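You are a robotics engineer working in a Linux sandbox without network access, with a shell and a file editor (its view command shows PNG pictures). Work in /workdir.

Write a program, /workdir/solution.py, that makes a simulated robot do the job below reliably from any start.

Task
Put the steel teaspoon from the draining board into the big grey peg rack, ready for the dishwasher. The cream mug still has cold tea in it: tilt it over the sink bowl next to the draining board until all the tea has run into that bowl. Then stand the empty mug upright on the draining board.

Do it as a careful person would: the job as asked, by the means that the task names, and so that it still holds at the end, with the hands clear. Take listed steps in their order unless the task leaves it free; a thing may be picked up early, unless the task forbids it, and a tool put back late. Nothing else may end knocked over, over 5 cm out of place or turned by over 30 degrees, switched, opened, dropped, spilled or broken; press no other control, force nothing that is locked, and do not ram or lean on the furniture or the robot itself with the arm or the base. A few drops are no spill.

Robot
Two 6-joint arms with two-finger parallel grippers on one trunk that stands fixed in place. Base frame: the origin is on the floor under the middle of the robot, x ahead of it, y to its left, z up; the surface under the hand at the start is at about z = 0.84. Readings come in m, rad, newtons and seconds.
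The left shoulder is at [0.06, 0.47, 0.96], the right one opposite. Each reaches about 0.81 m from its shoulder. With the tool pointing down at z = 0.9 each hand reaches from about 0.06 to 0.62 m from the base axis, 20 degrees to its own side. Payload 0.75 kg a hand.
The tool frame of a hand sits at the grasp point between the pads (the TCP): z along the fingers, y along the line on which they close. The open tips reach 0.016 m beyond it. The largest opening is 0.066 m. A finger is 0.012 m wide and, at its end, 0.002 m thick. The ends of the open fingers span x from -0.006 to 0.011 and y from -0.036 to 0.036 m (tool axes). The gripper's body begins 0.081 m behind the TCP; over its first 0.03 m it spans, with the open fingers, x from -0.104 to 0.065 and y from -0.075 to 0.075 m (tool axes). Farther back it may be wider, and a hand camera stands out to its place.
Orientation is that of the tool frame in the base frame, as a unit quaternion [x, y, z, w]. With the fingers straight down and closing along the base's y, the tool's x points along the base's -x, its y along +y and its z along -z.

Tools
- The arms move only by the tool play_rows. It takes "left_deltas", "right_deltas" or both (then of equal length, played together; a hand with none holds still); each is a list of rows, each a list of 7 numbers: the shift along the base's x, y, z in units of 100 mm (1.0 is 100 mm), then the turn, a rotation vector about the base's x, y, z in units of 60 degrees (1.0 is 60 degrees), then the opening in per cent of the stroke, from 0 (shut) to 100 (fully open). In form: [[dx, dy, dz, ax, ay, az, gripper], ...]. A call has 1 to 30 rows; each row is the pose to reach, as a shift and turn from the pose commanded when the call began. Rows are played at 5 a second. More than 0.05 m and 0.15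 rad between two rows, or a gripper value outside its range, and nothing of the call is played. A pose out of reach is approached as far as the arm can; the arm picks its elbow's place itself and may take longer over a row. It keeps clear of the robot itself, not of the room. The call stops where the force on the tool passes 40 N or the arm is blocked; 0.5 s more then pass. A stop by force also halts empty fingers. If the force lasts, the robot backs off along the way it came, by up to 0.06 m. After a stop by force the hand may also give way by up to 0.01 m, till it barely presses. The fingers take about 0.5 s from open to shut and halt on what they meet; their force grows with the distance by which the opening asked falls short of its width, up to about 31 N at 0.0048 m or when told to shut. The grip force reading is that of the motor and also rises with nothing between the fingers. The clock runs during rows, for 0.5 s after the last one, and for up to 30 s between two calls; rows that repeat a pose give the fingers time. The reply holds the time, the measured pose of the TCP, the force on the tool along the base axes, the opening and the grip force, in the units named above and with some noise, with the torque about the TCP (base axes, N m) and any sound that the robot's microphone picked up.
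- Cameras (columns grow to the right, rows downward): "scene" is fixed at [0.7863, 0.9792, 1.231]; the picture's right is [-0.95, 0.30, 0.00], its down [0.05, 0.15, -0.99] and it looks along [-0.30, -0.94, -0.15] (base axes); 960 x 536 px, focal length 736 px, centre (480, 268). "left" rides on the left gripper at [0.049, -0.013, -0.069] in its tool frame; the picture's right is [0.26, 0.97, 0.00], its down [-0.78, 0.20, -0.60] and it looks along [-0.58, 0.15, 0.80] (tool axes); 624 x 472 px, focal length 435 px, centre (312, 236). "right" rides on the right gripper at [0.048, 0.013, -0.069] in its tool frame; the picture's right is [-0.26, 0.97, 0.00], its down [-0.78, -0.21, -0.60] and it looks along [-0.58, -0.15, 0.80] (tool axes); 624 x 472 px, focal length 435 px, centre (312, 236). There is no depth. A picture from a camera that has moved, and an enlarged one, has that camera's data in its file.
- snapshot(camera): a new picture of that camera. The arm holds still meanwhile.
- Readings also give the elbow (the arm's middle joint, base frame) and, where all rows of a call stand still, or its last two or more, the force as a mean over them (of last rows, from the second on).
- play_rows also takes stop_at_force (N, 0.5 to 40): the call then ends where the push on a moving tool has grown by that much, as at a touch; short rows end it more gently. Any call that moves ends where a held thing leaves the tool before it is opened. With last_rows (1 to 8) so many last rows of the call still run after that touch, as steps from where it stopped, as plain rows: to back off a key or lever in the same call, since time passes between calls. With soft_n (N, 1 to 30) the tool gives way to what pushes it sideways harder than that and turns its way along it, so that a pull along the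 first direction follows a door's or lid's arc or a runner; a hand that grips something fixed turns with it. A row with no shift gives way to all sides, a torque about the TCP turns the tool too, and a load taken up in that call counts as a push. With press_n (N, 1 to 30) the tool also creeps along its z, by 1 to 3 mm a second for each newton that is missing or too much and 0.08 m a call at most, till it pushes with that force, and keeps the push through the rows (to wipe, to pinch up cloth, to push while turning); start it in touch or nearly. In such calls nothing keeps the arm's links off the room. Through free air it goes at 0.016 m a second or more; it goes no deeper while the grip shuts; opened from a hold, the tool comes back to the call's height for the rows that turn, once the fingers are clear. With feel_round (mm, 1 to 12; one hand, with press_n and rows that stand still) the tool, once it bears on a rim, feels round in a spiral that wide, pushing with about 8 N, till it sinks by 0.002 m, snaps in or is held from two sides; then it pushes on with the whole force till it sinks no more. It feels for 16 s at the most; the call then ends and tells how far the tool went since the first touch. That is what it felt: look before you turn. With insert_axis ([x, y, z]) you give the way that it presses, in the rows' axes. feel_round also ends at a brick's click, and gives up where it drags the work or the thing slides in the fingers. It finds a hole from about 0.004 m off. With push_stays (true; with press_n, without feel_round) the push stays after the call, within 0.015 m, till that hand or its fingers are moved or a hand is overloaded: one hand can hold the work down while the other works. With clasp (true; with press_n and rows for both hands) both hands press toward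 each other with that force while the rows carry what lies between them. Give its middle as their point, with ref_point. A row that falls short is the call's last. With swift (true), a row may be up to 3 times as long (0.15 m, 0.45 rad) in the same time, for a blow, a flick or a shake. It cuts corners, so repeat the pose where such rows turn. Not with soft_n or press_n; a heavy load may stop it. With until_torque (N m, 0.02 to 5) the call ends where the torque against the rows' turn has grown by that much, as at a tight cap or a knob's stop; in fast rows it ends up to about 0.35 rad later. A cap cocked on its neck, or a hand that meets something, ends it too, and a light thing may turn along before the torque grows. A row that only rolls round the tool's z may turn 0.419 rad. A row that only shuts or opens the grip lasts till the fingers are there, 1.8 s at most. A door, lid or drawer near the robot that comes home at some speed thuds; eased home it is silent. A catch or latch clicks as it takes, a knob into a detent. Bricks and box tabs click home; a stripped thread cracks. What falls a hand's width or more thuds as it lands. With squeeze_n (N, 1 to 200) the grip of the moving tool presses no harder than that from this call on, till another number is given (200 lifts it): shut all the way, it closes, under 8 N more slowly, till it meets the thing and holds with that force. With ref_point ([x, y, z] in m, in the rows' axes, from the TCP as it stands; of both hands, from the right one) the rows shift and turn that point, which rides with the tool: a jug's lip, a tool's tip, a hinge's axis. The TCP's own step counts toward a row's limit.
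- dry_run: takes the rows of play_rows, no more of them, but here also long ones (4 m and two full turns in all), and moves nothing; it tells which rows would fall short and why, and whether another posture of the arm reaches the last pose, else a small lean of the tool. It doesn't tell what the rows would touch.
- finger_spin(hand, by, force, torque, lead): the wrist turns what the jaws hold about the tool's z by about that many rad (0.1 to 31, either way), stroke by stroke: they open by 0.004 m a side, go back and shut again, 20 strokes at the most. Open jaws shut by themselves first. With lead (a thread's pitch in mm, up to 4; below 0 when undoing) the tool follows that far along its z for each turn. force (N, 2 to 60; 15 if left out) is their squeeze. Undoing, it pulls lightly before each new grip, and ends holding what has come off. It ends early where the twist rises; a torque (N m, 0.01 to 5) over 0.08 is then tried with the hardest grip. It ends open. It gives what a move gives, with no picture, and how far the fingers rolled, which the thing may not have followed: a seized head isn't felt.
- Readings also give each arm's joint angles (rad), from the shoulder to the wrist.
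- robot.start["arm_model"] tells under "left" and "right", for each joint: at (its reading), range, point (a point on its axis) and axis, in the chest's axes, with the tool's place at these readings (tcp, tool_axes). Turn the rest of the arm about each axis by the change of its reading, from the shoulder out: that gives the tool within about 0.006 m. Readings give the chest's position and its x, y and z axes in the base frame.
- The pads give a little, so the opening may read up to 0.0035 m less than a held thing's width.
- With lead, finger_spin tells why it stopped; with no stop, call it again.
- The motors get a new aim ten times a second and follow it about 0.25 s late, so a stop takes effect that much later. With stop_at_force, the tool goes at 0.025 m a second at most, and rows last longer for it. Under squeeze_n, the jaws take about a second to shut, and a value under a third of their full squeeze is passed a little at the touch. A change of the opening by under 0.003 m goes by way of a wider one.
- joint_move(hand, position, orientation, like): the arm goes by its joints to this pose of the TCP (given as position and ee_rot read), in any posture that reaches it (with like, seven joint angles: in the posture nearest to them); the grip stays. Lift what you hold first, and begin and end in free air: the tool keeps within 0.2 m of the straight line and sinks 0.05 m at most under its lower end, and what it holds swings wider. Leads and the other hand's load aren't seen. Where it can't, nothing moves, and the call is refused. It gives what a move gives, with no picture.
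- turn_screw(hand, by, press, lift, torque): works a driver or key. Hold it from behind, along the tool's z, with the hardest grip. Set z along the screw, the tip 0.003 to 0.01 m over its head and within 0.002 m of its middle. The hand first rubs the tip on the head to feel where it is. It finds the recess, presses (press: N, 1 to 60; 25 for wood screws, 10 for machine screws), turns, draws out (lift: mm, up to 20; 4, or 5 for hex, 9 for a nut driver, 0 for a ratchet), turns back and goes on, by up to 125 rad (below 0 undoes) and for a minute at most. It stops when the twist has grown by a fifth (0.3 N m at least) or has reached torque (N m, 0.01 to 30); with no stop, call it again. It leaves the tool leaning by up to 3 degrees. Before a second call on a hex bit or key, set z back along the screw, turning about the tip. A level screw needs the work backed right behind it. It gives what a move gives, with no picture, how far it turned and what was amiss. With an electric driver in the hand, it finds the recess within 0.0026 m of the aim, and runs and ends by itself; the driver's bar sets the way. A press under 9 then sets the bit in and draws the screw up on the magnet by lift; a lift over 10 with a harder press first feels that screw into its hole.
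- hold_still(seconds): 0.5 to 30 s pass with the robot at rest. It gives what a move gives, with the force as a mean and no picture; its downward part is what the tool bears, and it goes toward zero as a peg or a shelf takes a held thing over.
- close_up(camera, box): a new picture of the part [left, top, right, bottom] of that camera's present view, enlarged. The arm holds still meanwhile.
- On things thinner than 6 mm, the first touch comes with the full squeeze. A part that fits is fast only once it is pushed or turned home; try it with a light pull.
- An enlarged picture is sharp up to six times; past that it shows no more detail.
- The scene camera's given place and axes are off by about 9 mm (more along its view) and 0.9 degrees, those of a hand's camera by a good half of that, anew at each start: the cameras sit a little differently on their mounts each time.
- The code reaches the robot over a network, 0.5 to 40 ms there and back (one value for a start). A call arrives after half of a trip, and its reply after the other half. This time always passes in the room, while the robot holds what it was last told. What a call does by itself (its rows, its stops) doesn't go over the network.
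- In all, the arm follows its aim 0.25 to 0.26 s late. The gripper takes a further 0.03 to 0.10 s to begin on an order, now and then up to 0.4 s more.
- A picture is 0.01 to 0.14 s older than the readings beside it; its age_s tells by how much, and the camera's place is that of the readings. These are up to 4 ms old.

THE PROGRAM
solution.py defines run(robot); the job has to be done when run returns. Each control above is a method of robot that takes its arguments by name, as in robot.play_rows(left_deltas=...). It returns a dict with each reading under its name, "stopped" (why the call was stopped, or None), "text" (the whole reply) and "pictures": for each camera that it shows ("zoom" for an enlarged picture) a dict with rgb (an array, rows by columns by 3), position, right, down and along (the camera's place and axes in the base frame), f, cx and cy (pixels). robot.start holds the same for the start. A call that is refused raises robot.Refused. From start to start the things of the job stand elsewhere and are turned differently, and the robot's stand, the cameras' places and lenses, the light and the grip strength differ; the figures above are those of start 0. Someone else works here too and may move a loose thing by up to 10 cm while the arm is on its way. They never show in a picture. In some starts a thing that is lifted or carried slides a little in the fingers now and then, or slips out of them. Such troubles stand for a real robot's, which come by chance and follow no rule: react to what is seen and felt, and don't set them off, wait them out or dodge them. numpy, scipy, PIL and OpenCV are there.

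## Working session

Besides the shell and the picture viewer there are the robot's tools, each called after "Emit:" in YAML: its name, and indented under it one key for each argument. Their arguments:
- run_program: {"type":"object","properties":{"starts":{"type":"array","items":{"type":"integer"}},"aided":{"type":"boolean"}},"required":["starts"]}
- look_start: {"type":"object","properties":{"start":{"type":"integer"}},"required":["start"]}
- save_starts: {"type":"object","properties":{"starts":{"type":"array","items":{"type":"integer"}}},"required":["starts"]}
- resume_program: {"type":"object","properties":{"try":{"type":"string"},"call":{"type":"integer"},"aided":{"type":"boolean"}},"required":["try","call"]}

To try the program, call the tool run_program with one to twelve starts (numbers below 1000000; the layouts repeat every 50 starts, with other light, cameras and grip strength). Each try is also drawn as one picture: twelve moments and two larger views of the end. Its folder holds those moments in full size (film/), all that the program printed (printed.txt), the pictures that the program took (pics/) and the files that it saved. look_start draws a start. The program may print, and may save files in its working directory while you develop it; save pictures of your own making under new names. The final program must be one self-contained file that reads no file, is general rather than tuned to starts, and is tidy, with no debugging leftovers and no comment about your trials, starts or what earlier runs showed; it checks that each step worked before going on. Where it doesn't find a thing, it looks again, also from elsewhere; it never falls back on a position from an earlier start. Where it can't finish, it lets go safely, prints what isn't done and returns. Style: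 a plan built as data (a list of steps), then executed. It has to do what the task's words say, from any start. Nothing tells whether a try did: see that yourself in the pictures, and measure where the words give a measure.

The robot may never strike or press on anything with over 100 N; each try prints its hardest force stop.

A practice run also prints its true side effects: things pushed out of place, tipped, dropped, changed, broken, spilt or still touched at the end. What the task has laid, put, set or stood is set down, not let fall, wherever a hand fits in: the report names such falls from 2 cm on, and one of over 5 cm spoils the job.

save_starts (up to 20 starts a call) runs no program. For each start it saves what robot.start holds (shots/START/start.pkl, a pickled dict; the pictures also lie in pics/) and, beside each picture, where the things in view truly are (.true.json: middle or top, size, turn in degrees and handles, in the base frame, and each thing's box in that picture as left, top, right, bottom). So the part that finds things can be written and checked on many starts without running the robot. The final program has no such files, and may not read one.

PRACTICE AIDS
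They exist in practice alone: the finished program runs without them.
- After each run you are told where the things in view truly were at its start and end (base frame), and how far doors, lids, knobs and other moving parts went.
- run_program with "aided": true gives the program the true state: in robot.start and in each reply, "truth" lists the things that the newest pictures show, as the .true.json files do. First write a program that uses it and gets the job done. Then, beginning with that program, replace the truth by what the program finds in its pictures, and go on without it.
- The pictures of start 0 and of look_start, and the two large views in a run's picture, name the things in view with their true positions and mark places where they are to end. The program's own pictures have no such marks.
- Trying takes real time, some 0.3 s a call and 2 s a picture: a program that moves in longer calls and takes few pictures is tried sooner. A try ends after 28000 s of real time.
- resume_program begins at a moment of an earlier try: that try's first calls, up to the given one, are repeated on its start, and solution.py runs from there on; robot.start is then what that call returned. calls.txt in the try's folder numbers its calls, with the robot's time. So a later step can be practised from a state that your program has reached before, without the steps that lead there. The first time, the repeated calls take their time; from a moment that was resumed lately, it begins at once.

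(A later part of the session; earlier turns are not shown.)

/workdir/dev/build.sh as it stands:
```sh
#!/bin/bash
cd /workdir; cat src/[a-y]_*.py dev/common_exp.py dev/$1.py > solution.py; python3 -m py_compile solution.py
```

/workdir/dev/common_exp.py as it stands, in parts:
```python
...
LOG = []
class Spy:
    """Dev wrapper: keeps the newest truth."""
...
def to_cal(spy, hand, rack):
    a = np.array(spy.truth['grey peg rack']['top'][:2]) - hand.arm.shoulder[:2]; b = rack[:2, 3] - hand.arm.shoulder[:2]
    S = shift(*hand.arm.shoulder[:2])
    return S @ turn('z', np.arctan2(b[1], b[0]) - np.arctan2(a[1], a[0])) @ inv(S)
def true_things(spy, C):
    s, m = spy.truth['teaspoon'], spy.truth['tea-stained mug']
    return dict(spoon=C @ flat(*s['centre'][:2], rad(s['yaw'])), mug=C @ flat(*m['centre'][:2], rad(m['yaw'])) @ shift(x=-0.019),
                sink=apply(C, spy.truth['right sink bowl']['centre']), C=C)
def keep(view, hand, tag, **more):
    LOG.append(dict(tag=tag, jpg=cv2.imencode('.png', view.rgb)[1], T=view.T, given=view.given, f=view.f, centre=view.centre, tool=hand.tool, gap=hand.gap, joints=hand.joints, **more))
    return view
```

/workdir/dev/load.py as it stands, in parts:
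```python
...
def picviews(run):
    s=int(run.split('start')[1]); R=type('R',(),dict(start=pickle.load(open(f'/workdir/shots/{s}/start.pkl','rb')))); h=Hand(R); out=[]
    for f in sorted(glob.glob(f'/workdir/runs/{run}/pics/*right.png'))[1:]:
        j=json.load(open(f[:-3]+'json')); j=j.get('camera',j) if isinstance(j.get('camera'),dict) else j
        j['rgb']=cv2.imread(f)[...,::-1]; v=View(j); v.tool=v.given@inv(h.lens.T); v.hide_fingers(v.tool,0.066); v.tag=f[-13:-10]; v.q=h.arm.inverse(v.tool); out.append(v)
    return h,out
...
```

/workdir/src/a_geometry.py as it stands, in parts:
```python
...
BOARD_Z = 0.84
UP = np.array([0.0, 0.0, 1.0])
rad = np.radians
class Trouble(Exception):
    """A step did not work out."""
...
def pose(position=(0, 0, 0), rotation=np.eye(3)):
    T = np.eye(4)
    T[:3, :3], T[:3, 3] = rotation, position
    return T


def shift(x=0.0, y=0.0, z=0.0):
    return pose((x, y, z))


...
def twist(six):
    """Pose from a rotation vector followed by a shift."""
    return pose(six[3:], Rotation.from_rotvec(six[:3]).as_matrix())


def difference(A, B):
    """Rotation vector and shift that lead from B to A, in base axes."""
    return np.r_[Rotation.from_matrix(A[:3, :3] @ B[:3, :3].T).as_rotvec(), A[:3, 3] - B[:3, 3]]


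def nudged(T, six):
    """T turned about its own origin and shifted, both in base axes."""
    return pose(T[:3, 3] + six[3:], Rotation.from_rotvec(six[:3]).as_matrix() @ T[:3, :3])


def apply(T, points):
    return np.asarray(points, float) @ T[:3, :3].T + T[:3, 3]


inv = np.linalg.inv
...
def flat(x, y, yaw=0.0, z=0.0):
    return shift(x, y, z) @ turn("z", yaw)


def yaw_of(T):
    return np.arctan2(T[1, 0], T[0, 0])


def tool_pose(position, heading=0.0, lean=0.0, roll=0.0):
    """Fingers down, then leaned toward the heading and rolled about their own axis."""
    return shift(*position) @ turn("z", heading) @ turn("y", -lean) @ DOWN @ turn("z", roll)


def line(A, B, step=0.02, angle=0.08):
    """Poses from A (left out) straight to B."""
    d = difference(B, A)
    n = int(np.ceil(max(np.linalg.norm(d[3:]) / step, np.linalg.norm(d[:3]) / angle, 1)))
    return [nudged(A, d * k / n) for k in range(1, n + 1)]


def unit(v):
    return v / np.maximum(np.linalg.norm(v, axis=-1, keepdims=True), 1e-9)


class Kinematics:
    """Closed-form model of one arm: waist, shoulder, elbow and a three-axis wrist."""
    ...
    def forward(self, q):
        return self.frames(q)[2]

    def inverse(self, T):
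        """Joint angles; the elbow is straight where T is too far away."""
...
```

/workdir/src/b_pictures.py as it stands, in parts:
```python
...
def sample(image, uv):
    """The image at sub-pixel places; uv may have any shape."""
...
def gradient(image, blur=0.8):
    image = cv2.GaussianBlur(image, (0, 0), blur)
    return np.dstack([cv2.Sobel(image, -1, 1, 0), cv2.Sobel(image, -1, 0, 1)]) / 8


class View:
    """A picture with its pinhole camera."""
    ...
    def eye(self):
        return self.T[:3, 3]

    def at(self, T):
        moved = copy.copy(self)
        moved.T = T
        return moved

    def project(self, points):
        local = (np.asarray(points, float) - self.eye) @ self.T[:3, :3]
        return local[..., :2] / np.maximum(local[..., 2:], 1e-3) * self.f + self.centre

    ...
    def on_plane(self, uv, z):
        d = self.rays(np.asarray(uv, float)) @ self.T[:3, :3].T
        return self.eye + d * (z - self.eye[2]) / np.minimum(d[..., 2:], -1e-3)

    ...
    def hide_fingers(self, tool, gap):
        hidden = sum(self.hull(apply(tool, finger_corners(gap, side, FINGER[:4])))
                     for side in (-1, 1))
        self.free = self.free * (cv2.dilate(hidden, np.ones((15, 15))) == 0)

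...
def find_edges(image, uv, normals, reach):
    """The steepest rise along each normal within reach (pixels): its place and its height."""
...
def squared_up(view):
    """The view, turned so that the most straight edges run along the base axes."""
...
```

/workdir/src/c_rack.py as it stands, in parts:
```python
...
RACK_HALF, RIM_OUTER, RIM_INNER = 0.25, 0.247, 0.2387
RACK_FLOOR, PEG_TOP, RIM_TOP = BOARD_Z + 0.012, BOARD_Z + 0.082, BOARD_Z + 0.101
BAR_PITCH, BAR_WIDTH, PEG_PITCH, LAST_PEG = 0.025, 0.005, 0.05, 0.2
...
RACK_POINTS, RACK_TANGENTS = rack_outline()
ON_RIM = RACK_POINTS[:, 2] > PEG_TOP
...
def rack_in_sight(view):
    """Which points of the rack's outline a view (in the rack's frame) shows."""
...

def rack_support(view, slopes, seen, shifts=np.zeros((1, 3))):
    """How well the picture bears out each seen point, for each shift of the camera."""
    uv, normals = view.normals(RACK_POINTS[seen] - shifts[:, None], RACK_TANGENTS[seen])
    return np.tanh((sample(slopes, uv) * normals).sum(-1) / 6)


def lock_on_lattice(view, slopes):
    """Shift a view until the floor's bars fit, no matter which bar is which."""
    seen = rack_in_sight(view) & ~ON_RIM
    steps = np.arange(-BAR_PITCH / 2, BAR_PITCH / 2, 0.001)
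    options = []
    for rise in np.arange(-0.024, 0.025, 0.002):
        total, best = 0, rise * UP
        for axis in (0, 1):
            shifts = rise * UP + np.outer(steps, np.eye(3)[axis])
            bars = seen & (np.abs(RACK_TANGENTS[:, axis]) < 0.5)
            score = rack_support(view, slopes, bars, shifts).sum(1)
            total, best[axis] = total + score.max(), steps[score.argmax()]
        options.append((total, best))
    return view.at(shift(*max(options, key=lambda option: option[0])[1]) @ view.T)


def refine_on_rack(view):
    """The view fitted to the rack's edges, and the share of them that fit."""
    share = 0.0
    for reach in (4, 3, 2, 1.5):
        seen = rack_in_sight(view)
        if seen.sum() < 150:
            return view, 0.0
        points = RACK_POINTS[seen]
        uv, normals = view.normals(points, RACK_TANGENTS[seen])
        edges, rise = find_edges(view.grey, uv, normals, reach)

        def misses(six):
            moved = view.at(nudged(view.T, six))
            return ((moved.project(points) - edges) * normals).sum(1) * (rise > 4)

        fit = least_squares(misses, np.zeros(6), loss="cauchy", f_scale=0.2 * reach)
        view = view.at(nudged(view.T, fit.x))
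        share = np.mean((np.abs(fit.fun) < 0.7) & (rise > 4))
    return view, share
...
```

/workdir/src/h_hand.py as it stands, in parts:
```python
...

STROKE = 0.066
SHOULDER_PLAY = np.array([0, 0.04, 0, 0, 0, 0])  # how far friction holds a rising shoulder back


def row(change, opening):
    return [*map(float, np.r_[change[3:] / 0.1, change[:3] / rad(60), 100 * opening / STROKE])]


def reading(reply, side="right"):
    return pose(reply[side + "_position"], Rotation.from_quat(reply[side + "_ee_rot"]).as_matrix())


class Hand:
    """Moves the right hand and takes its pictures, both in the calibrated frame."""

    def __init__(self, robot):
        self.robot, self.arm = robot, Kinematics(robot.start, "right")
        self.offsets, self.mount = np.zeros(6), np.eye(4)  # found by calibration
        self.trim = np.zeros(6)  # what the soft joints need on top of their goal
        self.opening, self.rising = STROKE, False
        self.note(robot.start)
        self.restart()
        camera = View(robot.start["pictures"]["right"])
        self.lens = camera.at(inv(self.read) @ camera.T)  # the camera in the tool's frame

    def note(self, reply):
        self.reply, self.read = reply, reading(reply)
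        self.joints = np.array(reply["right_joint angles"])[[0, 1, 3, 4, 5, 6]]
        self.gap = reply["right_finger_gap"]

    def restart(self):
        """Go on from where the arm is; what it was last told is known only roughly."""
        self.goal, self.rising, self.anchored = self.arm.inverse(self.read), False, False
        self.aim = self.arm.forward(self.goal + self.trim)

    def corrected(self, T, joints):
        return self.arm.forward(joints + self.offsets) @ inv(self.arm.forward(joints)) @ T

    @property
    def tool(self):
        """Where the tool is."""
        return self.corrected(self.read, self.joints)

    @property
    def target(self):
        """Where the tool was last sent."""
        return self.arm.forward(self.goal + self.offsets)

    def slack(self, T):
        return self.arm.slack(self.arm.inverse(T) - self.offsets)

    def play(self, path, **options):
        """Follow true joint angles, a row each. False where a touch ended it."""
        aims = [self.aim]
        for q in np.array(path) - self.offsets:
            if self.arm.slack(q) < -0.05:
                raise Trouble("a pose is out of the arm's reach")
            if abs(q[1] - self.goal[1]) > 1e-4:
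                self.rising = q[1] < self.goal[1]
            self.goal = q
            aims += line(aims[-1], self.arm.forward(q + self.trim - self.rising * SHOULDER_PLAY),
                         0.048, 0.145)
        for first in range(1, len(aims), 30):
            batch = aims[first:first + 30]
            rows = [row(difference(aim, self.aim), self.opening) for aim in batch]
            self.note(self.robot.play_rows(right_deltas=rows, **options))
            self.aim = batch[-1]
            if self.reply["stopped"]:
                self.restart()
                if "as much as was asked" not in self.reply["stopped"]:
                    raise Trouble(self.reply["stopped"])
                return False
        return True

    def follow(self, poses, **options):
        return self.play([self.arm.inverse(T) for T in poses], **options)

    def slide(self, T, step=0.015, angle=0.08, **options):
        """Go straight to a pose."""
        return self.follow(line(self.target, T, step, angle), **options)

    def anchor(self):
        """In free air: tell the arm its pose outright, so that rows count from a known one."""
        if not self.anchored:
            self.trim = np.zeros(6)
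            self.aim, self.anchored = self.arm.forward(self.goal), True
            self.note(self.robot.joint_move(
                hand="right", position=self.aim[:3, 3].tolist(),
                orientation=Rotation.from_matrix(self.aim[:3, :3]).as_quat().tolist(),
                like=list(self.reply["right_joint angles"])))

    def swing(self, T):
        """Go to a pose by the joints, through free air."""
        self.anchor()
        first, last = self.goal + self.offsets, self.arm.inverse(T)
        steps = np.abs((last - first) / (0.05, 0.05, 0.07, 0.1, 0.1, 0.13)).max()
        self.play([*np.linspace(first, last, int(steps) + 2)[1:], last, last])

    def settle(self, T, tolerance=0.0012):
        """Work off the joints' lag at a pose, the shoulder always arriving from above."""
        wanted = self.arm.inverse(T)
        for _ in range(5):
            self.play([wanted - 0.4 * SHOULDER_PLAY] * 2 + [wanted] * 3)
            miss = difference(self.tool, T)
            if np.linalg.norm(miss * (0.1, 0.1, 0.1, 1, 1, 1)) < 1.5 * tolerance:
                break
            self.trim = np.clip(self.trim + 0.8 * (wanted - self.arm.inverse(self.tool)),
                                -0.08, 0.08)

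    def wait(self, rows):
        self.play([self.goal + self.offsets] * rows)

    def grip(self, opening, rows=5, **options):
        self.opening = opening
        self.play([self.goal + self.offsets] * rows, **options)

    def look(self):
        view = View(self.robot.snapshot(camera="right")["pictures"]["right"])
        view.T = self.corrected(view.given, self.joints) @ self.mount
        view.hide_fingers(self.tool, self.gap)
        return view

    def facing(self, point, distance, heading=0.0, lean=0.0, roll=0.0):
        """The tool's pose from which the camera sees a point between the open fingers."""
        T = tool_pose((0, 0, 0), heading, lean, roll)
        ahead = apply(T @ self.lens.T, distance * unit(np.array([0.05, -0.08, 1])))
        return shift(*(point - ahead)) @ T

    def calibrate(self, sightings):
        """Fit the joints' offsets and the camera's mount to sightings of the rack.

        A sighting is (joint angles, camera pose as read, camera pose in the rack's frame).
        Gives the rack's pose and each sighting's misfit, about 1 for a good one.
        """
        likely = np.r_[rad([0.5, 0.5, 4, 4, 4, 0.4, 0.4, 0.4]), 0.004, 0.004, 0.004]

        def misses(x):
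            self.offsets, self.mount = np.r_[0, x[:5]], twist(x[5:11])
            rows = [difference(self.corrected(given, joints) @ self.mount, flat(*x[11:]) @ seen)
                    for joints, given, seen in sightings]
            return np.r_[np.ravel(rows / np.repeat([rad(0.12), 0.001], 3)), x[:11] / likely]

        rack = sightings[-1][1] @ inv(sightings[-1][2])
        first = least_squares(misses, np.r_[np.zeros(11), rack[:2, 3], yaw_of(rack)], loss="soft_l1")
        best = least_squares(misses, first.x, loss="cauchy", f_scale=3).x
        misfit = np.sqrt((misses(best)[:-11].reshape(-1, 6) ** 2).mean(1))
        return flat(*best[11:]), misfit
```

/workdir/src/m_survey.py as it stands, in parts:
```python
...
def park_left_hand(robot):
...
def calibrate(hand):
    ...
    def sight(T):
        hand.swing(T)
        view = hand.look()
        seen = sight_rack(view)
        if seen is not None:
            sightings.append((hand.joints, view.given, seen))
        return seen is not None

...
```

```bash
cd /workdir; python3 - <<'EOF'
s=open('/workdir/src/h_hand.py').read()
a=s.index('class Hand:')
s=s[:a]+'''class Hand:
    """Moves the right hand and takes its pictures, both in the calibrated frame."""

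    def __init__(self, robot):
        self.robot, self.arm = robot, Kinematics(robot.start, "right")
        self.offsets, self.stand, self.mount = np.zeros(6), np.eye(4), np.eye(4)  # calibration
        self.trim = np.zeros(6)  # what the soft joints need on top of their goal
        self.opening = STROKE
        self.note(robot.start)
        self.restart()
        self.lens = inv(self.read) @ View(robot.start["pictures"]["right"]).T

    def note(self, reply):
        self.reply, self.read = reply, reading(reply)
        self.joints, self.gap = self.arm.inverse(self.read), reply["right_finger_gap"]

    def restart(self):
        """Go on from where the arm is; what it was last told is known only roughly."""
        self.goal, self.rising, self.anchored = self.joints, False, False
        self.aim = self.arm.forward(self.goal + self.trim)

    def pose_at(self, joints):
        return self.stand @ self.arm.forward(joints + self.offsets)

    def joints_for(self, T):
        return self.arm.inverse(inv(self.stand) @ T) - self.offsets

    def camera_at(self, joints, given):
        return self.pose_at(joints) @ inv(self.arm.forward(joints)) @ given @ self.mount

    @property
    def tool(self):
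        """Where the tool is."""
        return self.pose_at(self.joints)

    @property
    def target(self):
        """Where the tool was last sent."""
        return self.pose_at(self.goal)

    def slack(self, T):
        return self.arm.slack(self.joints_for(T))

    def play(self, path, **options):
        """Follow joint angles, a row each. False where a touch ended it."""
        aims = [self.aim]
        for q in path:
            if self.arm.slack(q) < -0.1:
                raise Trouble("a pose is out of the arm's reach")
            if abs(q[1] - self.goal[1]) > 1e-4:
                self.rising = q[1] < self.goal[1]
            self.goal = q
            aims += line(aims[-1], self.arm.forward(q + self.trim - self.rising * SHOULDER_PLAY),
                         0.048, 0.145)
        for first in range(1, len(aims), 30):
            batch = aims[first:first + 30]
            rows = [row(difference(aim, self.aim), self.opening) for aim in batch]
            self.note(self.robot.play_rows(right_deltas=rows, **options))
            self.aim = batch[-1]
            if self.reply["stopped"]:
                self.restart()
                if "as much as was asked" not in self.reply["stopped"]:
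                    raise Trouble(self.reply["stopped"])
                return False
        return True

    def follow(self, poses, **options):
        return self.play([self.joints_for(T) for T in poses], **options)

    def slide(self, T, step=0.015, angle=0.08, **options):
        """Go straight to a pose."""
        return self.follow(line(self.target, T, step, angle), **options)

    def anchor(self):
        """In free air: tell the arm its pose outright, so that rows count from a known one."""
        if not self.anchored:
            self.trim = np.zeros(6)
            self.aim, self.anchored = self.arm.forward(self.goal), True
            self.note(self.robot.joint_move(
                hand="right", position=self.aim[:3, 3].tolist(),
                orientation=Rotation.from_matrix(self.aim[:3, :3]).as_quat().tolist(),
                like=list(self.reply["right_joint angles"])))

    def swing(self, T):
        """Go to a pose by the joints, through free air."""
        self.anchor()
        last = self.joints_for(T)
        steps = np.abs((last - self.goal) / (0.05, 0.05, 0.07, 0.1, 0.1, 0.13)).max()
        self.play([*np.linspace(self.goal, last, int(steps) + 2)[1:], last, last])

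    def settle(self, T, tolerance=0.002):
        """Work off the joints' lag at a pose, the shoulder always arriving from above."""
        wanted = self.joints_for(T)
        for _ in range(5):
            self.play([wanted - 0.4 * SHOULDER_PLAY] * 2 + [wanted] * 3)
            if np.linalg.norm(difference(self.tool, T) * (0.1, 0.1, 0.1, 1, 1, 1)) < tolerance:
                break
            self.trim = np.clip(self.trim + 0.8 * (wanted - self.joints), -0.08, 0.08)

    def wait(self, rows):
        self.play([self.goal] * rows)

    def grip(self, opening, rows=5, **options):
        self.opening = opening
        self.play([self.goal] * rows, **options)

    def look(self):
        view = View(self.robot.snapshot(camera="right")["pictures"]["right"])
        view.T = self.camera_at(self.joints, view.given)
        view.hide_fingers(self.tool, self.gap)
        return view

    def facing(self, point, distance, heading=0.0, lean=0.0, roll=0.0):
        """The tool's pose from which the camera sees a point between the open fingers."""
        T = tool_pose((0, 0, 0), heading, lean, roll)
        ahead = apply(T @ self.lens, distance * unit(np.array([0.05, -0.08, 1])))
        return shift(*(point - ahead)) @ T

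    def calibrate(self, sightings):
        """Fit the joints' offsets, the arm's stand and the camera's mount to sightings of the rack.

        A sighting is (joint angles, camera pose as read, camera pose in the rack's frame).
        Gives the rack's pose and each sighting's misfit, below 1 for a good one.
        """
        likely = np.r_[rad([0.4, 0.4, 4, 4, 4]), rad([0.4] * 3), [0.005] * 3, rad([0.6] * 2), 0.003]
        shoulder = shift(*self.arm.shoulder)

        def misses(x):
            self.offsets, self.mount = np.r_[0, x[:5]], twist(x[5:11])
            self.stand = shoulder @ twist(np.r_[x[11:13], 0, 0, 0, x[13]]) @ inv(shoulder)
            rows = [difference(self.camera_at(joints, given), flat(*x[14:]) @ seen)
                    for joints, given, seen in sightings]
            return np.r_[np.ravel(rows / np.repeat([rad(0.06), 0.0005], 3)), x[:14] / likely]

        rack = sightings[-1][1] @ inv(sightings[-1][2])
        best = np.r_[np.zeros(14), apply(rack, RACK_FLOOR * UP)[:2], yaw_of(rack)]
        for loss in ("soft_l1", "cauchy"):
            best = least_squares(misses, best, loss=loss, f_scale=3, x_scale=0.01).x
        return flat(*best[14:]), np.sqrt((misses(best)[:-14].reshape(-1, 6) ** 2).mean(1)) / 2


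'''
open('/workdir/src/h_hand.py','w').write(s)
s=open('/workdir/dev/load.py').read().replace('h.lens.T','h.lens'); open('/workdir/dev/load.py','w').write(s)
EOF
cat > dev/t17.py <<'EOF'
exec(open('dev/load.py').read())
for run in ('008_start0','008_start3','008_start13'):
    h,V=picviews(run); D=pickle.load(open(f'runs/{run}/log.pkl','rb')); S=[(h.arm.inverse(G@inv(h.lens)),G,L) for q,G,L in D['sightings']]
    t=time.time(); rack,mis=h.calibrate(S); print(run,mis.round(1),time.time()-t)
    for v in V[:12]:
        Lt=inv(rack)@h.camera_at(v.q,v.given)
        slopes=gradient(v.grey); local=squared_up(v); e0=np.degrees(difference(local.T,Lt)[:3]).round(1)
        ahead = local.on_plane(local.centre, RACK_FLOOR)
        local = lock_on_lattice(local.at(shift(-ahead[0] - 0.05, -ahead[1]) @ local.T), slopes); e1=(difference(local.T,Lt)[3:]*1000); e1[:2]=(e1[:2]+12.5)%25-12.5
        def score(option):
            seen = rack_in_sight(option)
            return (rack_support(option, slopes, seen)[0] - 0.2) @ np.where(ON_RIM[seen], 3, 1)
        bars = np.arange(-11, 12) * BAR_PITCH
        local = max((local.at(shift(x, y) @ local.T) for x in bars for y in bars), key=score)
        local, share = refine_on_rack(local)
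        seen = rack_in_sight(local) & ON_RIM
        borne_out = np.abs(RACK_TANGENTS[seen][rack_support(local, slopes, seen)[0] > 0.4]).sum(0)
        lt,st=refine_on_rack(v.at(Lt))
        print(v.tag,e0,e1.round(0),'final',(difference(local.T,Lt)[3:]*1000).round(1),round(share,2),borne_out[:2].round(),'| true share',round(st,2),(difference(lt.T,Lt)[3:]*1000).round(1))
EOF
python3 dev/t17.py
```

```text
008_start0 [0.3 0.1 0.2 0.2 0.2 0.1] 0.3038449287414551
003 [0.  1.  0.1] [-2.  2. 15.] final [ -0.1 -49.7  -0.2] 0.73 [ 12. 143.] | true share 0.88 [-0.1  0.2 -0.5]
006 [-0.1  0.2  0. ] [ 4. -0. -2.] final [ 0.1  0.1 -1.5] 0.88 [156.  11.] | true share 0.88 [ 0.1  0.1 -1.3]
008 [ 0. -0.  0.] [-3. -0.  3.] final [-0.4  0.1 -0. ] 0.87 [ 94. 266.] | true share 0.87 [-0.4  0.2  0. ]
011 [-0.1 -0.2  0. ] [-3.  2.  1.] final [ 0.1  0.1 -0.3] 0.87 [106.  69.] | true share 0.88 [ 0.1  0.  -0.3]
013 [ 0.  -0.2  0. ] [-0. -1. -1.] final [ 0.3 -0.2 -0.7] 0.92 [ 16. 118.] | true share 0.92 [ 0.3 -0.2 -0.7]
016 [ 0.  -0.7 -0.1] [-4. -0. -0.] final [-0.4 -0.1  0. ] 0.63 [34. 59.] | true share 0.62 [ 0.1 -0.6  0.1]
018 [0.  0.1 0. ] [ 2. -1. -4.] final [ -98.  -350.5   -3.5] 0.0 [ 0. 13.] | true share 0.81 [0.4 0.1 0.7]
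022 [-0.1  0.1  0. ] [-2.  1.  3.] final [ 0.2 -0.3  0.2] 0.83 [100.  48.] | true share 0.81 [ 0.2 -0.2  0.2]
025 [-0.   0.1  0.1] [ 1.  2. -4.] final [99.2  0.  -0. ] 0.51 [63.  0.] | true share 0.66 [-0.3 -0.4 -0.4]
028 [-0.2  0.5 -0. ] [1. 4. 9.] final [  0.4 -50.1   0.8] 0.64 [ 7. 35.] | true share 0.89 [ 0.1 -0.2  0.3]
031 [ 0. -0.  0.] [-1. -0.  1.] final [ 0.4 -1.3  1.2] 0.78 [81. 48.] | true share 0.78 [ 0.4 -1.1  1.3]
033 [-0.2  0.3  0.1] [ 2.  2. -2.] final [ 0.3 -0.   0.5] 0.62 [47. 19.] | true share 0.66 [0.2 0.2 0.4]
008_start3 [0.2 0.2 0.2 0.4 0.2] 0.1961357593536377
003 [-0.3 -0.  -0.1] [-3.  3.  1.] final [ 0.2  0.  -0. ] 0.9 [128.  88.] | true share 0.89 [ 0.2  0.  -0.1]
006 [-0.  -0.5 -0. ] [-1. -1. -5.] final [-0.2 -0.  -0.2] 0.89 [102.  38.] | true share 0.9 [-0.2  0.  -0.2]
008 [ 0.1 -0.1  0. ] [ 2. -2. -2.] final [-0.9 -1.4 -0.6] 0.92 [ 21. 120.] | true share 0.92 [-0.9 -1.4 -0.5]
011 [-0.  -0.1 -0.1] [-0.  0. -1.] final [97.8 -0.2 -0.2] 0.45 [41.  0.] | true share 0.63 [-0.4 -2.4 -0.1]
013 [ 0.2 -0.4 -0.1] [-4. -1.  2.] final [50.5 -1.6  0.5] 0.66 [56. 25.] | true share 0.81 [-0.1 -1.4  0.4]
017 [-0.1 -0.1  0. ] [-4.  0.  1.] final [99.5  0.  -0.3] 0.67 [110.   6.] | true share 0.84 [-0.5 -0.1 -0.1]
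020 [-0.2 -0.4  0. ] [-2. -0.  3.] final [49.4  1.   0.3] 0.57 [68.  0.] | true share 0.7 [-0.3  0.5 -0.1]
022 [0.1 0.4 0.2] [ 2. -2. -3.] final [48.  -0.8 -0.8] 0.76 [57.  0.] | true share 0.91 [-1.7 -0.8 -0.6]
025 [-0.  -0.1  0. ] [-1.  0.  1.] final [ 0.2 -0.4  0.3] 0.74 [80. 51.] | true share 0.73 [ 0.2 -0.3  0.3]
027 [0.1 0.1 0. ] [-1.  0. -0.] final [-0.5 -0.3 -0.2] 0.66 [50. 22.] | true share 0.67 [-0.6 -0.3 -0.2]
030 [-0.1 -0.  -0. ] [ 2.  1. -2.] final [-0.3  0.2  0.1] 0.75 [107.  55.] | true share 0.74 [-0.3  0.7  0.5]
032 [-0.   1.2  0. ] [-3.  3.  1.] final [ 270.4 -421.1   -1.9] 0.15 [ 0. 75.] | true share 0.0 [0. 0. 0.]
008_start13 [0.3 0.5 0.7 0.3 0.2 0.3] 0.2189936637878418
003 [-0.2 -0.2 -0. ] [-1.  2. -1.] final [ 0.   0.2 -0.4] 0.89 [173. 172.] | true share 0.89 [ 0.   0.1 -0.4]
006 [-0.3  0.9 -0. ] [1. 3. 9.] final [-0.2 51.3  0.6] 0.81 [70. 16.] | true share 0.9 [-0.2  0.1 -0.2]
008 [ 0.  -0.1  0.1] [-4.  3.  2.] final [  0.  -49.8  -0.5] 0.82 [  4. 122.] | true share 0.91 [ 0.  -0.1 -0.4]
011 [-0.2 -0.2  0.1] [-1.  1. -0.] final [-0.1  0.7 -0.4] 0.64 [34. 38.] | true share 0.62 [-0.3  0.7 -0.5]
013 [-0.1  0.   0.1] [0. 1. 0.] final [ 0.  -0.4  0. ] 0.76 [46. 55.] | true share 0.81 [ 0.1 -0.3 -0. ]
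017 [-0.1  0.2  0.1] [ 2. -0.  1.] final [0.2 0.1 0.2] 0.87 [93. 49.] | true share 0.87 [0.2 0.1 0.2]
020 [-0.2 -0.   0.1] [ 1.  3. -3.] final [-23.6  22.7  -2.3] 0.46 [18. 21.] | true share 0.66 [-0.1  0.3 -0.6]
023 [-0.   0.6 -0. ] [2. 2. 4.] final [-0.1  0.2  0.1] 0.88 [51. 33.] | true share 0.9 [-0.2  0.2  0. ]
025 [-0.1 -0.1  0. ] [0. 0. 0.] final [-0.  -0.4  0.4] 0.75 [76. 49.] | true share 0.75 [-0.1 -0.3  0.4]
028 [-0.4  0.3  0.2] [1. 2. 3.] final [   0.6 -151.8   -0.1] 0.35 [33. 28.] | true share 0.61 [-0.   0.2 -0.1]
031 [-0.   0.1  0.1] [ 0. -1. -0.] final [-0.  -0.3  0.1] 0.78 [105.  52.] | true share 0.82 [-0.1  0.1  0.6]
033 [0.  0.1 0.1] [-7.  7. 15.] final [ 245.4 -124.9   18.1] 0.2 [37. 32.] | true share 0.86 [ 0.5 -0.4 -0.5]
```

```bash
cd /workdir; python3 - <<'EOF'
s=open('/workdir/src/c_rack.py').read()
a=s.index('def rack_support(')
s=s[:a]+'''def rack_support(view, slopes, seen, shifts=np.zeros((1, 3))):
    """How well the picture bears out each seen point, for each shift of the camera.

    The bars are brighter than what lies under them; the rim may be brighter or darker.
    """
    uv, normals = view.normals(RACK_POINTS[seen] - shifts[:, None], RACK_TANGENTS[seen])
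    support = np.tanh((sample(slopes, uv) * normals).sum(-1) / 6)
    return np.where(ON_RIM[seen], np.abs(support), support)


def lock_on_lattice(view, slopes):
    """Shift a view until the floor's bars fit, no matter which bar is which."""
    seen = rack_in_sight(view) & ~ON_RIM
    steps = np.arange(-BAR_PITCH / 2, BAR_PITCH / 2, 0.001)
    options = []
    for rise in np.arange(-0.02, 0.021, 0.002):
        total, best = 0, rise * UP
        for axis in (0, 1):
            shifts = rise * UP + np.outer(steps, np.eye(3)[axis])
            bars = seen & (np.abs(RACK_TANGENTS[:, axis]) < 0.5)
            score = rack_support(view, slopes, bars, shifts).sum(1)
            total, best[axis] = total + score.max(), steps[score.argmax()]
        options.append((total, best))
    return view.at(shift(*max(options, key=lambda option: option[0])[1]) @ view.T)


def refine_on_rack(view, part=True):
    """The view fitted to the rack's edges, and the share of them that fit."""
    share = 0.0
    for reach in (4, 3, 2, 1.5):
        seen = rack_in_sight(view) & part
        if seen.sum() < 120:
            return view, 0.0
        points = RACK_POINTS[seen]
        uv, normals = view.normals(points, RACK_TANGENTS[seen])
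        edges, rise = find_edges(view.grey, uv, normals, reach)

        def misses(six):
            moved = view.at(nudged(view.T, six))
            return ((moved.project(points) - edges) * normals).sum(1) * (rise > 4)

        fit = least_squares(misses, np.zeros(6), loss="cauchy", f_scale=0.2 * reach)
        view = view.at(nudged(view.T, fit.x))
        share = np.mean((np.abs(fit.fun) < 0.7) & (rise > 4))
    return view, share


def sight_rack(view, rack=None):
    """The camera's pose in the rack's frame, or None; rack is where the rack was last seen."""
    slopes = gradient(view.grey)
    if rack is None:
        local, bars = squared_up(view), 11
        ahead = local.on_plane(local.centre, RACK_FLOOR)
        local = local.at(shift(-ahead[0] - 0.05, -ahead[1]) @ local.T)
    else:
        local, bars = squared_up(view.at(inv(rack) @ view.T)), 2
    local, _ = refine_on_rack(lock_on_lattice(local, slopes), ~ON_RIM)

    def score(option):
        seen = rack_in_sight(option)
        rim = ON_RIM[seen]
        return (rack_support(option, slopes, seen)[0] - np.where(rim, 0.4, 0.2)) @ np.where(rim, 3, 1)

    steps = np.arange(-bars, bars + 1) * BAR_PITCH
    local = max((local.at(shift(x, y) @ local.T) for x in steps for y in steps), key=score)
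    local, share = refine_on_rack(local)
    seen = rack_in_sight(local) & ON_RIM
    borne_out = np.abs(RACK_TANGENTS[seen][rack_support(local, slopes, seen)[0] > 0.4]).sum(0)
    return local.T if share > 0.55 and borne_out[:2].min() > 15 else None


'''
open('/workdir/src/c_rack.py','w').write(s)
EOF
cat > dev/t17.py <<'EOF'
exec(open('dev/load.py').read())
rng=np.random.default_rng(0)
for run in ('008_start0','008_start3','008_start13'):
    h,V=picviews(run); D=pickle.load(open(f'runs/{run}/log.pkl','rb')); S=[(h.arm.inverse(G@inv(h.lens)),G,L) for q,G,L in D['sightings']]
    rack,mis=h.calibrate(S)
    for v in V[:11]:
        T=h.camera_at(v.q,v.given); Lt=inv(rack)@T; t=time.time()
        o=[sight_rack(v),sight_rack(v.at(nudged(T,rng.normal(size=6)*[.03,.03,.03,.012,.012,.004])),rack)]
        print(v.tag,[None if L is None else (difference(L,Lt)[3:]*1000).round(1).tolist() for L in o],round(time.time()-t,1))
EOF
python3 dev/t17.py
```

```text
003 [[-0.1, 0.2, -0.5], [-0.1, 0.2, -0.5]] 1.1
006 [None, None] 0.9
008 [[-0.4, 0.1, -0.0], [-0.4, 0.1, -0.0]] 1.2
011 [[0.1, 0.1, -0.4], [0.1, 0.1, -0.3]] 1.1
013 [[0.3, -0.2, -0.8], [0.3, -0.2, -0.7]] 1.0
016 [[-0.2, -0.6, 0.1], [-0.2, -0.3, 0.0]] 0.9
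018 [[0.7, 0.0, 1.0], [0.4, -0.4, 1.0]] 0.9
022 [[0.2, -0.2, 0.2], [0.2, -0.2, 0.2]] 1.0
025 [[-0.2, -0.3, -0.3], [-0.1, -0.3, -0.2]] 0.9
028 [[-0.0, -0.2, 0.2], [0.2, -0.2, 0.5]] 0.9
031 [[0.4, -1.4, 1.3], [0.4, -0.8, 1.4]] 1.0
003 [[0.2, 0.0, -0.0], [0.2, 0.0, -0.0]] 1.1
006 [[-0.2, -0.0, -0.2], [-0.2, -0.0, -0.2]] 1.0
008 [[-0.9, -1.4, -0.5], [-0.9, -1.4, -0.5]] 1.0
011 [[-0.3, -1.3, -0.3], [-0.2, -1.7, -0.3]] 0.9
013 [[-0.5, -0.8, 0.2], [0.2, -1.8, 0.6]] 0.9
017 [[-0.4, -0.0, -0.2], [-0.5, -0.1, -0.2]] 1.0
020 [[-0.6, 0.1, -0.3], [-0.5, 0.1, -0.3]] 0.9
022 [[-1.8, -0.7, -0.8], [-1.8, -0.8, -0.8]] 0.8
025 [[0.1, -0.4, 0.2], [0.2, -0.2, 0.4]] 0.9
027 [None, [-0.4, -0.4, -0.2]] 0.8
030 [[-0.3, -0.1, 0.1], [-0.3, 0.1, 0.2]] 1.0
003 [[0.0, 0.2, -0.4], [0.0, 0.2, -0.4]] 1.2
006 [[-0.2, 0.1, -0.2], [-0.2, 0.1, -0.2]] 1.1
008 [[-0.0, -0.0, -0.3], [-0.0, -0.1, -0.4]] 1.0
011 [None, [-0.1, 0.7, -0.5]] 0.9
013 [[0.1, -0.3, 0.0], [0.2, -0.3, 0.1]] 0.9
017 [[0.2, 0.1, 0.3], [0.2, 0.1, 0.2]] 1.1
020 [[0.1, 0.4, -0.4], [-0.1, 0.4, -0.5]] 1.0
023 [[-0.1, 0.2, 0.1], [-0.2, 0.2, 0.0]] 0.9
025 [[-0.1, -0.3, 0.4], [-0.0, -0.4, 0.4]] 1.1
028 [[0.0, 0.2, -0.2], [-0.1, 0.4, -0.2]] 0.9
031 [[0.0, -0.4, 0.1], [0.0, -0.3, -0.0]] 1.1
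```

```bash
cd /workdir; python3 - <<'EOF'
s=open('/workdir/src/h_hand.py').read()
s=s.replace('''    def calibrate(self, sightings):''','''    def viewpoint(self, point, distance, slope):
        """A handy pose for looking down at a point; slope is the gaze's (x, y) per metre of drop."""
        gaze, options = unit(np.r_[slope, -1.0]), []
        bearing = np.arctan2(*(point - self.arm.shoulder)[1::-1])
        for heading, lean, roll in itertools.product(range(-90, 91, 30), (-15, 0, 15, 30, 45),
                                                     range(0, 360, 20)):
            T = self.facing(point, distance, bearing + rad(heading), rad(lean), rad(roll))
            q = self.joints_for(T)
            if self.arm.slack(q) > 0.08:
                cost = (np.arccos(np.clip((T @ self.lens)[:3, 2] @ gaze, -1, 1))
                        + 0.04 * np.abs(q - self.goal).sum() + 10 * max(FREE_Z - T[2, 3], 0))
                options.append((cost, shift(z=max(FREE_Z - T[2, 3], 0)) @ T))
        options = [option for option in sorted(options, key=lambda option: option[0])[:20]
                   if self.slack(option[1]) > 0.03]
        if not options:
            raise Trouble("no place to look from")
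        return options[0][1]

    def look_at(self, point, distance, slope):
        self.swing(self.viewpoint(np.asarray(point), distance, slope))
        return self.look()

    def calibrate(self, sightings):''')
s=s.replace("STROKE = 0.066\n","STROKE = 0.066\nFREE_Z = BOARD_Z + 0.16  # with the tool above this, the hand clears the rack and the mug\n")
open('/workdir/src/h_hand.py','w').write(s)
s=open('/workdir/src/m_survey.py').read()
s=s.replace("seen = sight_rack(view)\n","seen = sight_rack(view, rack)\n").replace(">= 8",">= 7")
open('/workdir/src/m_survey.py','w').write(s)
EOF
cat > dev/e1.py <<'EOF'
def run(robot):
    spy = Spy(robot); hand = Hand(spy)
    park_left_hand(spy)
    rack = calibrate(hand)
    C = to_cal(spy, hand, rack)
    at = lambda x, y, z: apply(rack, (x - RACK_HALF, y + RACK_HALF, z))
    def shot(tag, p, d, *slope):
        v = hand.look_at(p, d, slope); keep(v, hand, tag, rack=rack, **true_things(spy, C))
    shot('B', at(0.05, 0.10, 0.845), 0.30, 0, 0)
    shot('C', at(0.08, 0.17, 0.84), 0.32, 0, 0.6)
    shot('A', at(0.10, 0.09, 0.845), 0.36, 0.6, 0)
    t = true_things(spy, C); sp = t['spoon'][:3, 3] + 0.846 * UP; m = t['mug'][:3, 3] + 0.9 * UP
    shot('S1', sp, 0.24, 0.4, -0.2)
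    shot('S2', sp, 0.24, -0.3, -0.3)
    shot('S3', sp, 0.24, 0, 0.3)
    shot('M1', m, 0.22, 0.6, 0.2)
    shot('M2', m, 0.22, 0, 0)
    pickle.dump(dict(log=LOG, sightings=hand.sightings, offsets=hand.offsets, mount=hand.mount, stand=hand.stand), open('log.pkl', 'wb'))
EOF
dev/build.sh e1
```

```text
(no output)
```

Emit:
run_program:
  starts: [0,1,2,3,4,5,6,7,9,13,16,34]
  aided: true

```text
start 0: the program ran to its end; ended at 60 s after 33 calls; force stops 0; side effects: none; picture: runs/009_start0/film.png
truly, at the start (base frame, m): teaspoon middle [0.387, -0.077, 0.846], turned 5.0 degrees; grey peg rack top [0.624, -0.416, 0.852], turned -90.0 degrees; tea-stained mug middle [0.569, -0.076, 0.887], turned 75.0 degrees; right sink bowl middle [0.604, 0.239, 0.69], turned -90.0 degrees; draining board top [0.59, -0.35, 0.84], turned -90.0 degrees; grey peg rack middle [0.624, -0.416, 0.891], turned -90.0 degrees
truly, at the end (base frame, m): teaspoon middle [0.387, -0.077, 0.846], turned 5.0 degrees; tea-stained mug middle [0.569, -0.076, 0.887], turned 75.0 degrees; right sink bowl middle [0.604, 0.239, 0.69], turned -90.0 degrees; grey peg rack middle [0.624, -0.416, 0.891], turned -90.0 degrees; green-backed sponge middle [0.938, -0.035, 1.025]; steel wool scourer middle [0.935, -0.008, 1.049], turned -90.0 degrees; worn yellow sponge middle [0.932, 0.026, 0.862]
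calib [0.2 0.1 0.3 0.3 0.4 0.3 0.3] [ 0.   0.4 -0.1 -0.9 -2.6 -7.6] [-3.3  0.7  7.7]

start 1: the program ran to its end; ended at 58 s after 32 calls; force stops 0; side effects: none; picture: runs/009_start1/film.png
truly, at the start (base frame, m): teaspoon middle [0.355, -0.076, 0.845], turned 73.0 degrees; grey peg rack top [0.566, -0.416, 0.852], turned -90.0 degrees; tea-stained mug middle [0.58, -0.079, 0.887], turned -39.0 degrees; right sink bowl middle [0.604, 0.239, 0.69], turned -90.0 degrees; draining board top [0.59, -0.35, 0.84], turned -90.0 degrees; grey peg rack middle [0.566, -0.416, 0.891], turned -90.0 degrees
truly, at the end (base frame, m): teaspoon middle [0.355, -0.076, 0.845], turned 73.0 degrees; tea-stained mug middle [0.58, -0.079, 0.887], turned -39.0 degrees; right sink bowl middle [0.604, 0.239, 0.69], turned -90.0 degrees; grey peg rack middle [0.566, -0.416, 0.891], turned -90.0 degrees; green-backed sponge middle [0.938, -0.035, 1.025]; steel wool scourer middle [0.935, -0.008, 1.049], turned -90.0 degrees; worn yellow sponge middle [0.932, 0.026, 0.862]
calib [0.3 0.2 0.2 0.3 0.2 0.4 0.3] [ 0.  -0.1 -0.2 -1.7  1.5 -0.1] [ 1.3 -1.4 -5.1]

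start 2: the program ran to its end; ended at 59 s after 32 calls; force stops 0; side effects: none; picture: runs/009_start2/film.png
truly, at the start (base frame, m): teaspoon middle [0.33, -0.082, 0.846], turned -68.0 degrees; grey peg rack top [0.556, -0.416, 0.852], turned -90.0 degrees; tea-stained mug middle [0.54, -0.094, 0.887], turned 92.0 degrees; right sink bowl middle [0.554, 0.239, 0.69], turned -90.0 degrees; draining board top [0.54, -0.35, 0.84], turned -90.0 degrees; grey peg rack middle [0.556, -0.416, 0.891], turned -90.0 degrees
truly, at the end (base frame, m): teaspoon middle [0.33, -0.082, 0.846], turned -68.0 degrees; grey peg rack top [0.556, -0.416, 0.852], turned -90.0 degrees; tea-stained mug middle [0.54, -0.094, 0.887], turned 92.0 degrees; right sink bowl middle [0.554, 0.239, 0.69], turned -90.0 degrees; grey peg rack middle [0.556, -0.416, 0.891], turned -90.0 degrees; green-backed sponge middle [0.888, -0.035, 1.025]; steel wool scourer middle [0.885, -0.008, 1.049], turned -90.0 degrees; worn yellow sponge middle [0.882, 0.026, 0.862]; lower wire basket middle [0.808, -0.472, 1.112], turned -90.0 degrees
calib [0.3 0.2 0.4 0.5 0.3 0.3 0.5] [ 0.   0.   0.3 -2.7  1.4 -1.1] [-3.   0.2  4.8]

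start 3: the program ran to its end; ended at 66 s after 33 calls; force stops 0; side effects: none; picture: runs/009_start3/film.png
truly, at the start (base frame, m): teaspoon middle [0.436, -0.082, 0.846], turned 2.0 degrees; grey peg rack top [0.679, -0.366, 0.852], turned -90.0 degrees; tea-stained mug middle [0.592, -0.049, 0.887], turned 164.0 degrees; right sink bowl middle [0.654, 0.289, 0.69], turned -90.0 degrees; draining board top [0.64, -0.3, 0.84], turned -90.0 degrees
truly, at the end (base frame, m): teaspoon middle [0.436, -0.082, 0.846], turned 2.0 degrees; tea-stained mug middle [0.592, -0.049, 0.887], turned 164.0 degrees; right sink bowl middle [0.654, 0.289, 0.69], turned -90.0 degrees; grey peg rack middle [0.679, -0.366, 0.891], turned -90.0 degrees; green-backed sponge middle [0.988, 0.015, 1.025]; steel wool scourer middle [0.985, 0.042, 1.049], turned -90.0 degrees
calib [0.1 0.3 0.2 0.5 0.9 0.2 0.2] [ 0.   0.6 -0.2 -0.5  2.3 -1. ] [ 3.2  0.9 -1. ]

start 4: the program ran to its end; ended at 70 s after 34 calls; force stops 0; side effects: none; picture: runs/009_start4/film.png
truly, at the start (base frame, m): teaspoon middle [0.412, -0.026, 0.846], turned -55.0 degrees; grey peg rack top [0.67, -0.366, 0.852], turned -90.0 degrees; tea-stained mug middle [0.639, -0.038, 0.887], turned 172.0 degrees; right sink bowl middle [0.654, 0.289, 0.69], turned -90.0 degrees; draining board top [0.64, -0.3, 0.84], turned -90.0 degrees
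truly, at the end (base frame, m): teaspoon middle [0.412, -0.026, 0.846], turned -55.0 degrees; tea-stained mug middle [0.639, -0.038, 0.887], turned 172.0 degrees; right sink bowl middle [0.654, 0.289, 0.69], turned -90.0 degrees; draining board top [0.64, -0.3, 0.84], turned -90.0 degrees; grey peg rack middle [0.67, -0.366, 0.891], turned -90.0 degrees; green-backed sponge middle [0.988, 0.015, 1.025]; steel wool scourer middle [0.985, 0.042, 1.049], turned -90.0 degrees; worn yellow sponge middle [0.982, 0.076, 0.862]
calib [0.2 0.2 0.2 0.5 1.3 0.3 0.2] [ 0.  -0.  -0.2 -1.9  1.   3.9] [ 5.7 -0.2 -8.8]

start 5: the program ran to its end; ended at 61 s after 32 calls; force stops 0; side effects: none; picture: runs/009_start5/film.png
truly, at the start (base frame, m): teaspoon middle [0.32, -0.109, 0.847], turned -90.0 degrees; grey peg rack top [0.534, -0.433, 0.852], turned -90.0 degrees; tea-stained mug middle [0.417, -0.083, 0.887], turned 18.0 degrees; right sink bowl middle [0.554, 0.239, 0.69], turned -90.0 degrees; draining board top [0.54, -0.35, 0.84], turned -90.0 degrees; grey peg rack middle [0.534, -0.433, 0.891], turned -90.0 degrees
truly, at the end (base frame, m): teaspoon middle [0.32, -0.109, 0.847], turned -90.0 degrees; tea-stained mug middle [0.417, -0.083, 0.887], turned 18.0 degrees; right sink bowl middle [0.554, 0.239, 0.69], turned -90.0 degrees; draining board top [0.54, -0.35, 0.84], turned -90.0 degrees; grey peg rack middle [0.534, -0.433, 0.891], turned -90.0 degrees
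calib [0.3 0.1 0.3 0.4 0.8 0.5 0.3] [ 0.  -0.  -0.   0.8  0.1  3.9] [ 4.2  6.  -1. ]

start 6: the program ran to its end; ended at 65 s after 35 calls; force stops 0; side effects: none; picture: runs/009_start6/film.png
truly, at the start (base frame, m): teaspoon middle [0.397, -0.128, 0.846], turned 77.0 degrees; grey peg rack top [0.623, -0.466, 0.852], turned -90.0 degrees; tea-stained mug middle [0.589, -0.135, 0.887], turned 9.0 degrees; right sink bowl middle [0.603, 0.189, 0.69], turned -90.0 degrees
truly, at the end (base frame, m): teaspoon middle [0.397, -0.128, 0.846], turned 77.0 degrees; grey peg rack top [0.623, -0.466, 0.852], turned -90.0 degrees; tea-stained mug middle [0.589, -0.135, 0.887], turned 9.0 degrees; right sink bowl middle [0.603, 0.189, 0.69], turned -90.0 degrees; grey peg rack middle [0.623, -0.466, 0.891], turned -90.0 degrees; green-backed sponge middle [0.938, -0.085, 1.025]; steel wool scourer middle [0.935, -0.058, 1.049], turned -90.0 degrees; worn yellow sponge middle [0.932, -0.024, 0.862]
calib [0.2 0.2 1.  0.6 0.2 0.4 0.1] [ 0.   0.5 -0.3 -0.2  2.3 -1.1] [ 1.4  5.3 13.3]

start 7: the program ran to its end; ended at 75 s after 38 calls; force stops 0; side effects: none; picture: runs/009_start7/film.png
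truly, at the start (base frame, m): teaspoon middle [0.395, 0.0, 0.846], turned -18.0 degrees; grey peg rack top [0.631, -0.366, 0.852], turned -90.0 degrees; tea-stained mug middle [0.576, -0.035, 0.887], turned -30.0 degrees; right sink bowl middle [0.604, 0.289, 0.69], turned -90.0 degrees; draining board top [0.59, -0.3, 0.84], turned -90.0 degrees
truly, at the end (base frame, m): teaspoon middle [0.395, 0.0, 0.846], turned -18.0 degrees; tea-stained mug middle [0.576, -0.035, 0.887], turned -30.0 degrees; right sink bowl middle [0.604, 0.289, 0.69], turned -90.0 degrees; grey peg rack middle [0.631, -0.366, 0.891], turned -90.0 degrees; green-backed sponge middle [0.938, 0.015, 1.025]; steel wool scourer middle [0.935, 0.042, 1.049], turned -90.0 degrees
calib [0.3 0.3 0.6 0.3 0.6 0.2 0.8] [ 0.   0.7 -0.1 -0.8  0.8 -2.1] [ 10.4   2.6 -11.8]

start 9: the program ran to its end; ended at 58 s after 32 calls; force stops 0; side effects: none; picture: runs/009_start9/film.png
truly, at the start (base frame, m): teaspoon middle [0.396, -0.09, 0.846], turned -90.0 degrees; grey peg rack top [0.61, -0.416, 0.852], turned -90.0 degrees; tea-stained mug middle [0.484, -0.053, 0.887], turned -180.0 degrees; right sink bowl middle [0.603, 0.239, 0.69], turned -90.0 degrees
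truly, at the end (base frame, m): teaspoon middle [0.396, -0.09, 0.846], turned -90.0 degrees; grey peg rack top [0.61, -0.416, 0.852], turned -90.0 degrees; tea-stained mug middle [0.484, -0.053, 0.887], turned -180.0 degrees; right sink bowl middle [0.603, 0.239, 0.69], turned -90.0 degrees; grey peg rack middle [0.61, -0.416, 0.891], turned -90.0 degrees; green-backed sponge middle [0.938, -0.035, 1.025]; steel wool scourer middle [0.935, -0.008, 1.049], turned -90.0 degrees
calib [0.3 0.2 0.5 0.7 0.2 0.3 0.9] [ 0.  -0.  -0.4 -5.3  1.6  2.1] [ 0.2 -0.2  4.3]

start 13: the program ran to its end; ended at 59 s after 32 calls; force stops 0; side effects: none; picture: runs/009_start13/film.png
truly, at the start (base frame, m): teaspoon middle [0.327, -0.127, 0.845], turned -123.0 degrees; grey peg rack top [0.557, -0.466, 0.852], turned -90.0 degrees; tea-stained mug middle [0.465, -0.135, 0.887], turned 90.0 degrees; right sink bowl middle [0.554, 0.189, 0.69], turned -90.0 degrees; draining board top [0.54, -0.4, 0.84], turned -90.0 degrees; grey peg rack middle [0.557, -0.466, 0.891], turned -90.0 degrees; dishwasher start key middle [0.261, -0.59, 0.776], slid to -0.0 (shut 0.0, open 0.002); lower wire basket middle [0.808, -0.522, 1.112], turned -90.0 degrees
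truly, at the end (base frame, m): teaspoon middle [0.327, -0.127, 0.845], turned -123.0 degrees; tea-stained mug middle [0.465, -0.135, 0.887], turned 90.0 degrees; right sink bowl middle [0.554, 0.189, 0.69], turned -90.0 degrees; grey peg rack middle [0.557, -0.466, 0.891], turned -90.0 degrees; green-backed sponge middle [0.887, -0.085, 1.025]
truly, parts that move: dishwasher start key slides from 0 (shut) to 2 (open) mm: -0 at the start, -0 to -0 on the way, -0 at the end
calib [0.1 0.1 0.3 0.4 0.7 0.4 0.2] [ 0.   0.3 -0.5 -1.4 -0.1  0.9] [-1.8  3.1  0.9]

start 16: the program ran to its end; ended at 63 s after 35 calls; force stops 0; side effects: none; picture: runs/009_start16/film.png
truly, at the start (base frame, m): teaspoon middle [0.446, -0.004, 0.846], turned -176.0 degrees; grey peg rack top [0.684, -0.366, 0.852], turned -90.0 degrees; tea-stained mug middle [0.62, -0.053, 0.887], turned -13.0 degrees; right sink bowl middle [0.654, 0.289, 0.69], turned -90.0 degrees; draining board top [0.64, -0.3, 0.84], turned -90.0 degrees
truly, at the end (base frame, m): teaspoon middle [0.446, -0.004, 0.846], turned -176.0 degrees; tea-stained mug middle [0.62, -0.053, 0.887], turned -13.0 degrees; right sink bowl middle [0.654, 0.289, 0.69], turned -90.0 degrees; grey peg rack middle [0.684, -0.366, 0.891], turned -90.0 degrees; green-backed sponge middle [0.988, 0.015, 1.025]; steel wool scourer middle [0.985, 0.042, 1.049], turned -90.0 degrees
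calib [0.1 0.4 0.2 0.3 0.5 0.3 0.2] [ 0.   0.9  0.2 -3.1  0.6  2.8] [ 4.8  2.2 -8.6]

start 34: the program ran to its end; ended at 68 s after 34 calls; force stops 0; side effects: none; picture: runs/009_start34/film.png
truly, at the start (base frame, m): teaspoon middle [0.405, -0.09, 0.846], turned -90.0 degrees; grey peg rack top [0.619, -0.416, 0.852], turned -90.0 degrees; tea-stained mug middle [0.484, -0.071, 0.887], turned 78.0 degrees; right sink bowl middle [0.604, 0.239, 0.69], turned -90.0 degrees; draining board top [0.59, -0.35, 0.84], turned -90.0 degrees; grey peg rack middle [0.619, -0.416, 0.891], turned -90.0 degrees
truly, at the end (base frame, m): teaspoon middle [0.405, -0.09, 0.846], turned -90.0 degrees; tea-stained mug middle [0.484, -0.071, 0.887], turned 78.0 degrees; right sink bowl middle [0.604, 0.239, 0.69], turned -90.0 degrees; grey peg rack middle [0.619, -0.416, 0.891], turned -90.0 degrees
calib [0.1 0.2 0.2 0.3 0.6 0.4 0.2] [ 0.  -0.2 -0.5 -2.6 -1.5  2.7] [-5.  -2.7 -1. ]
```

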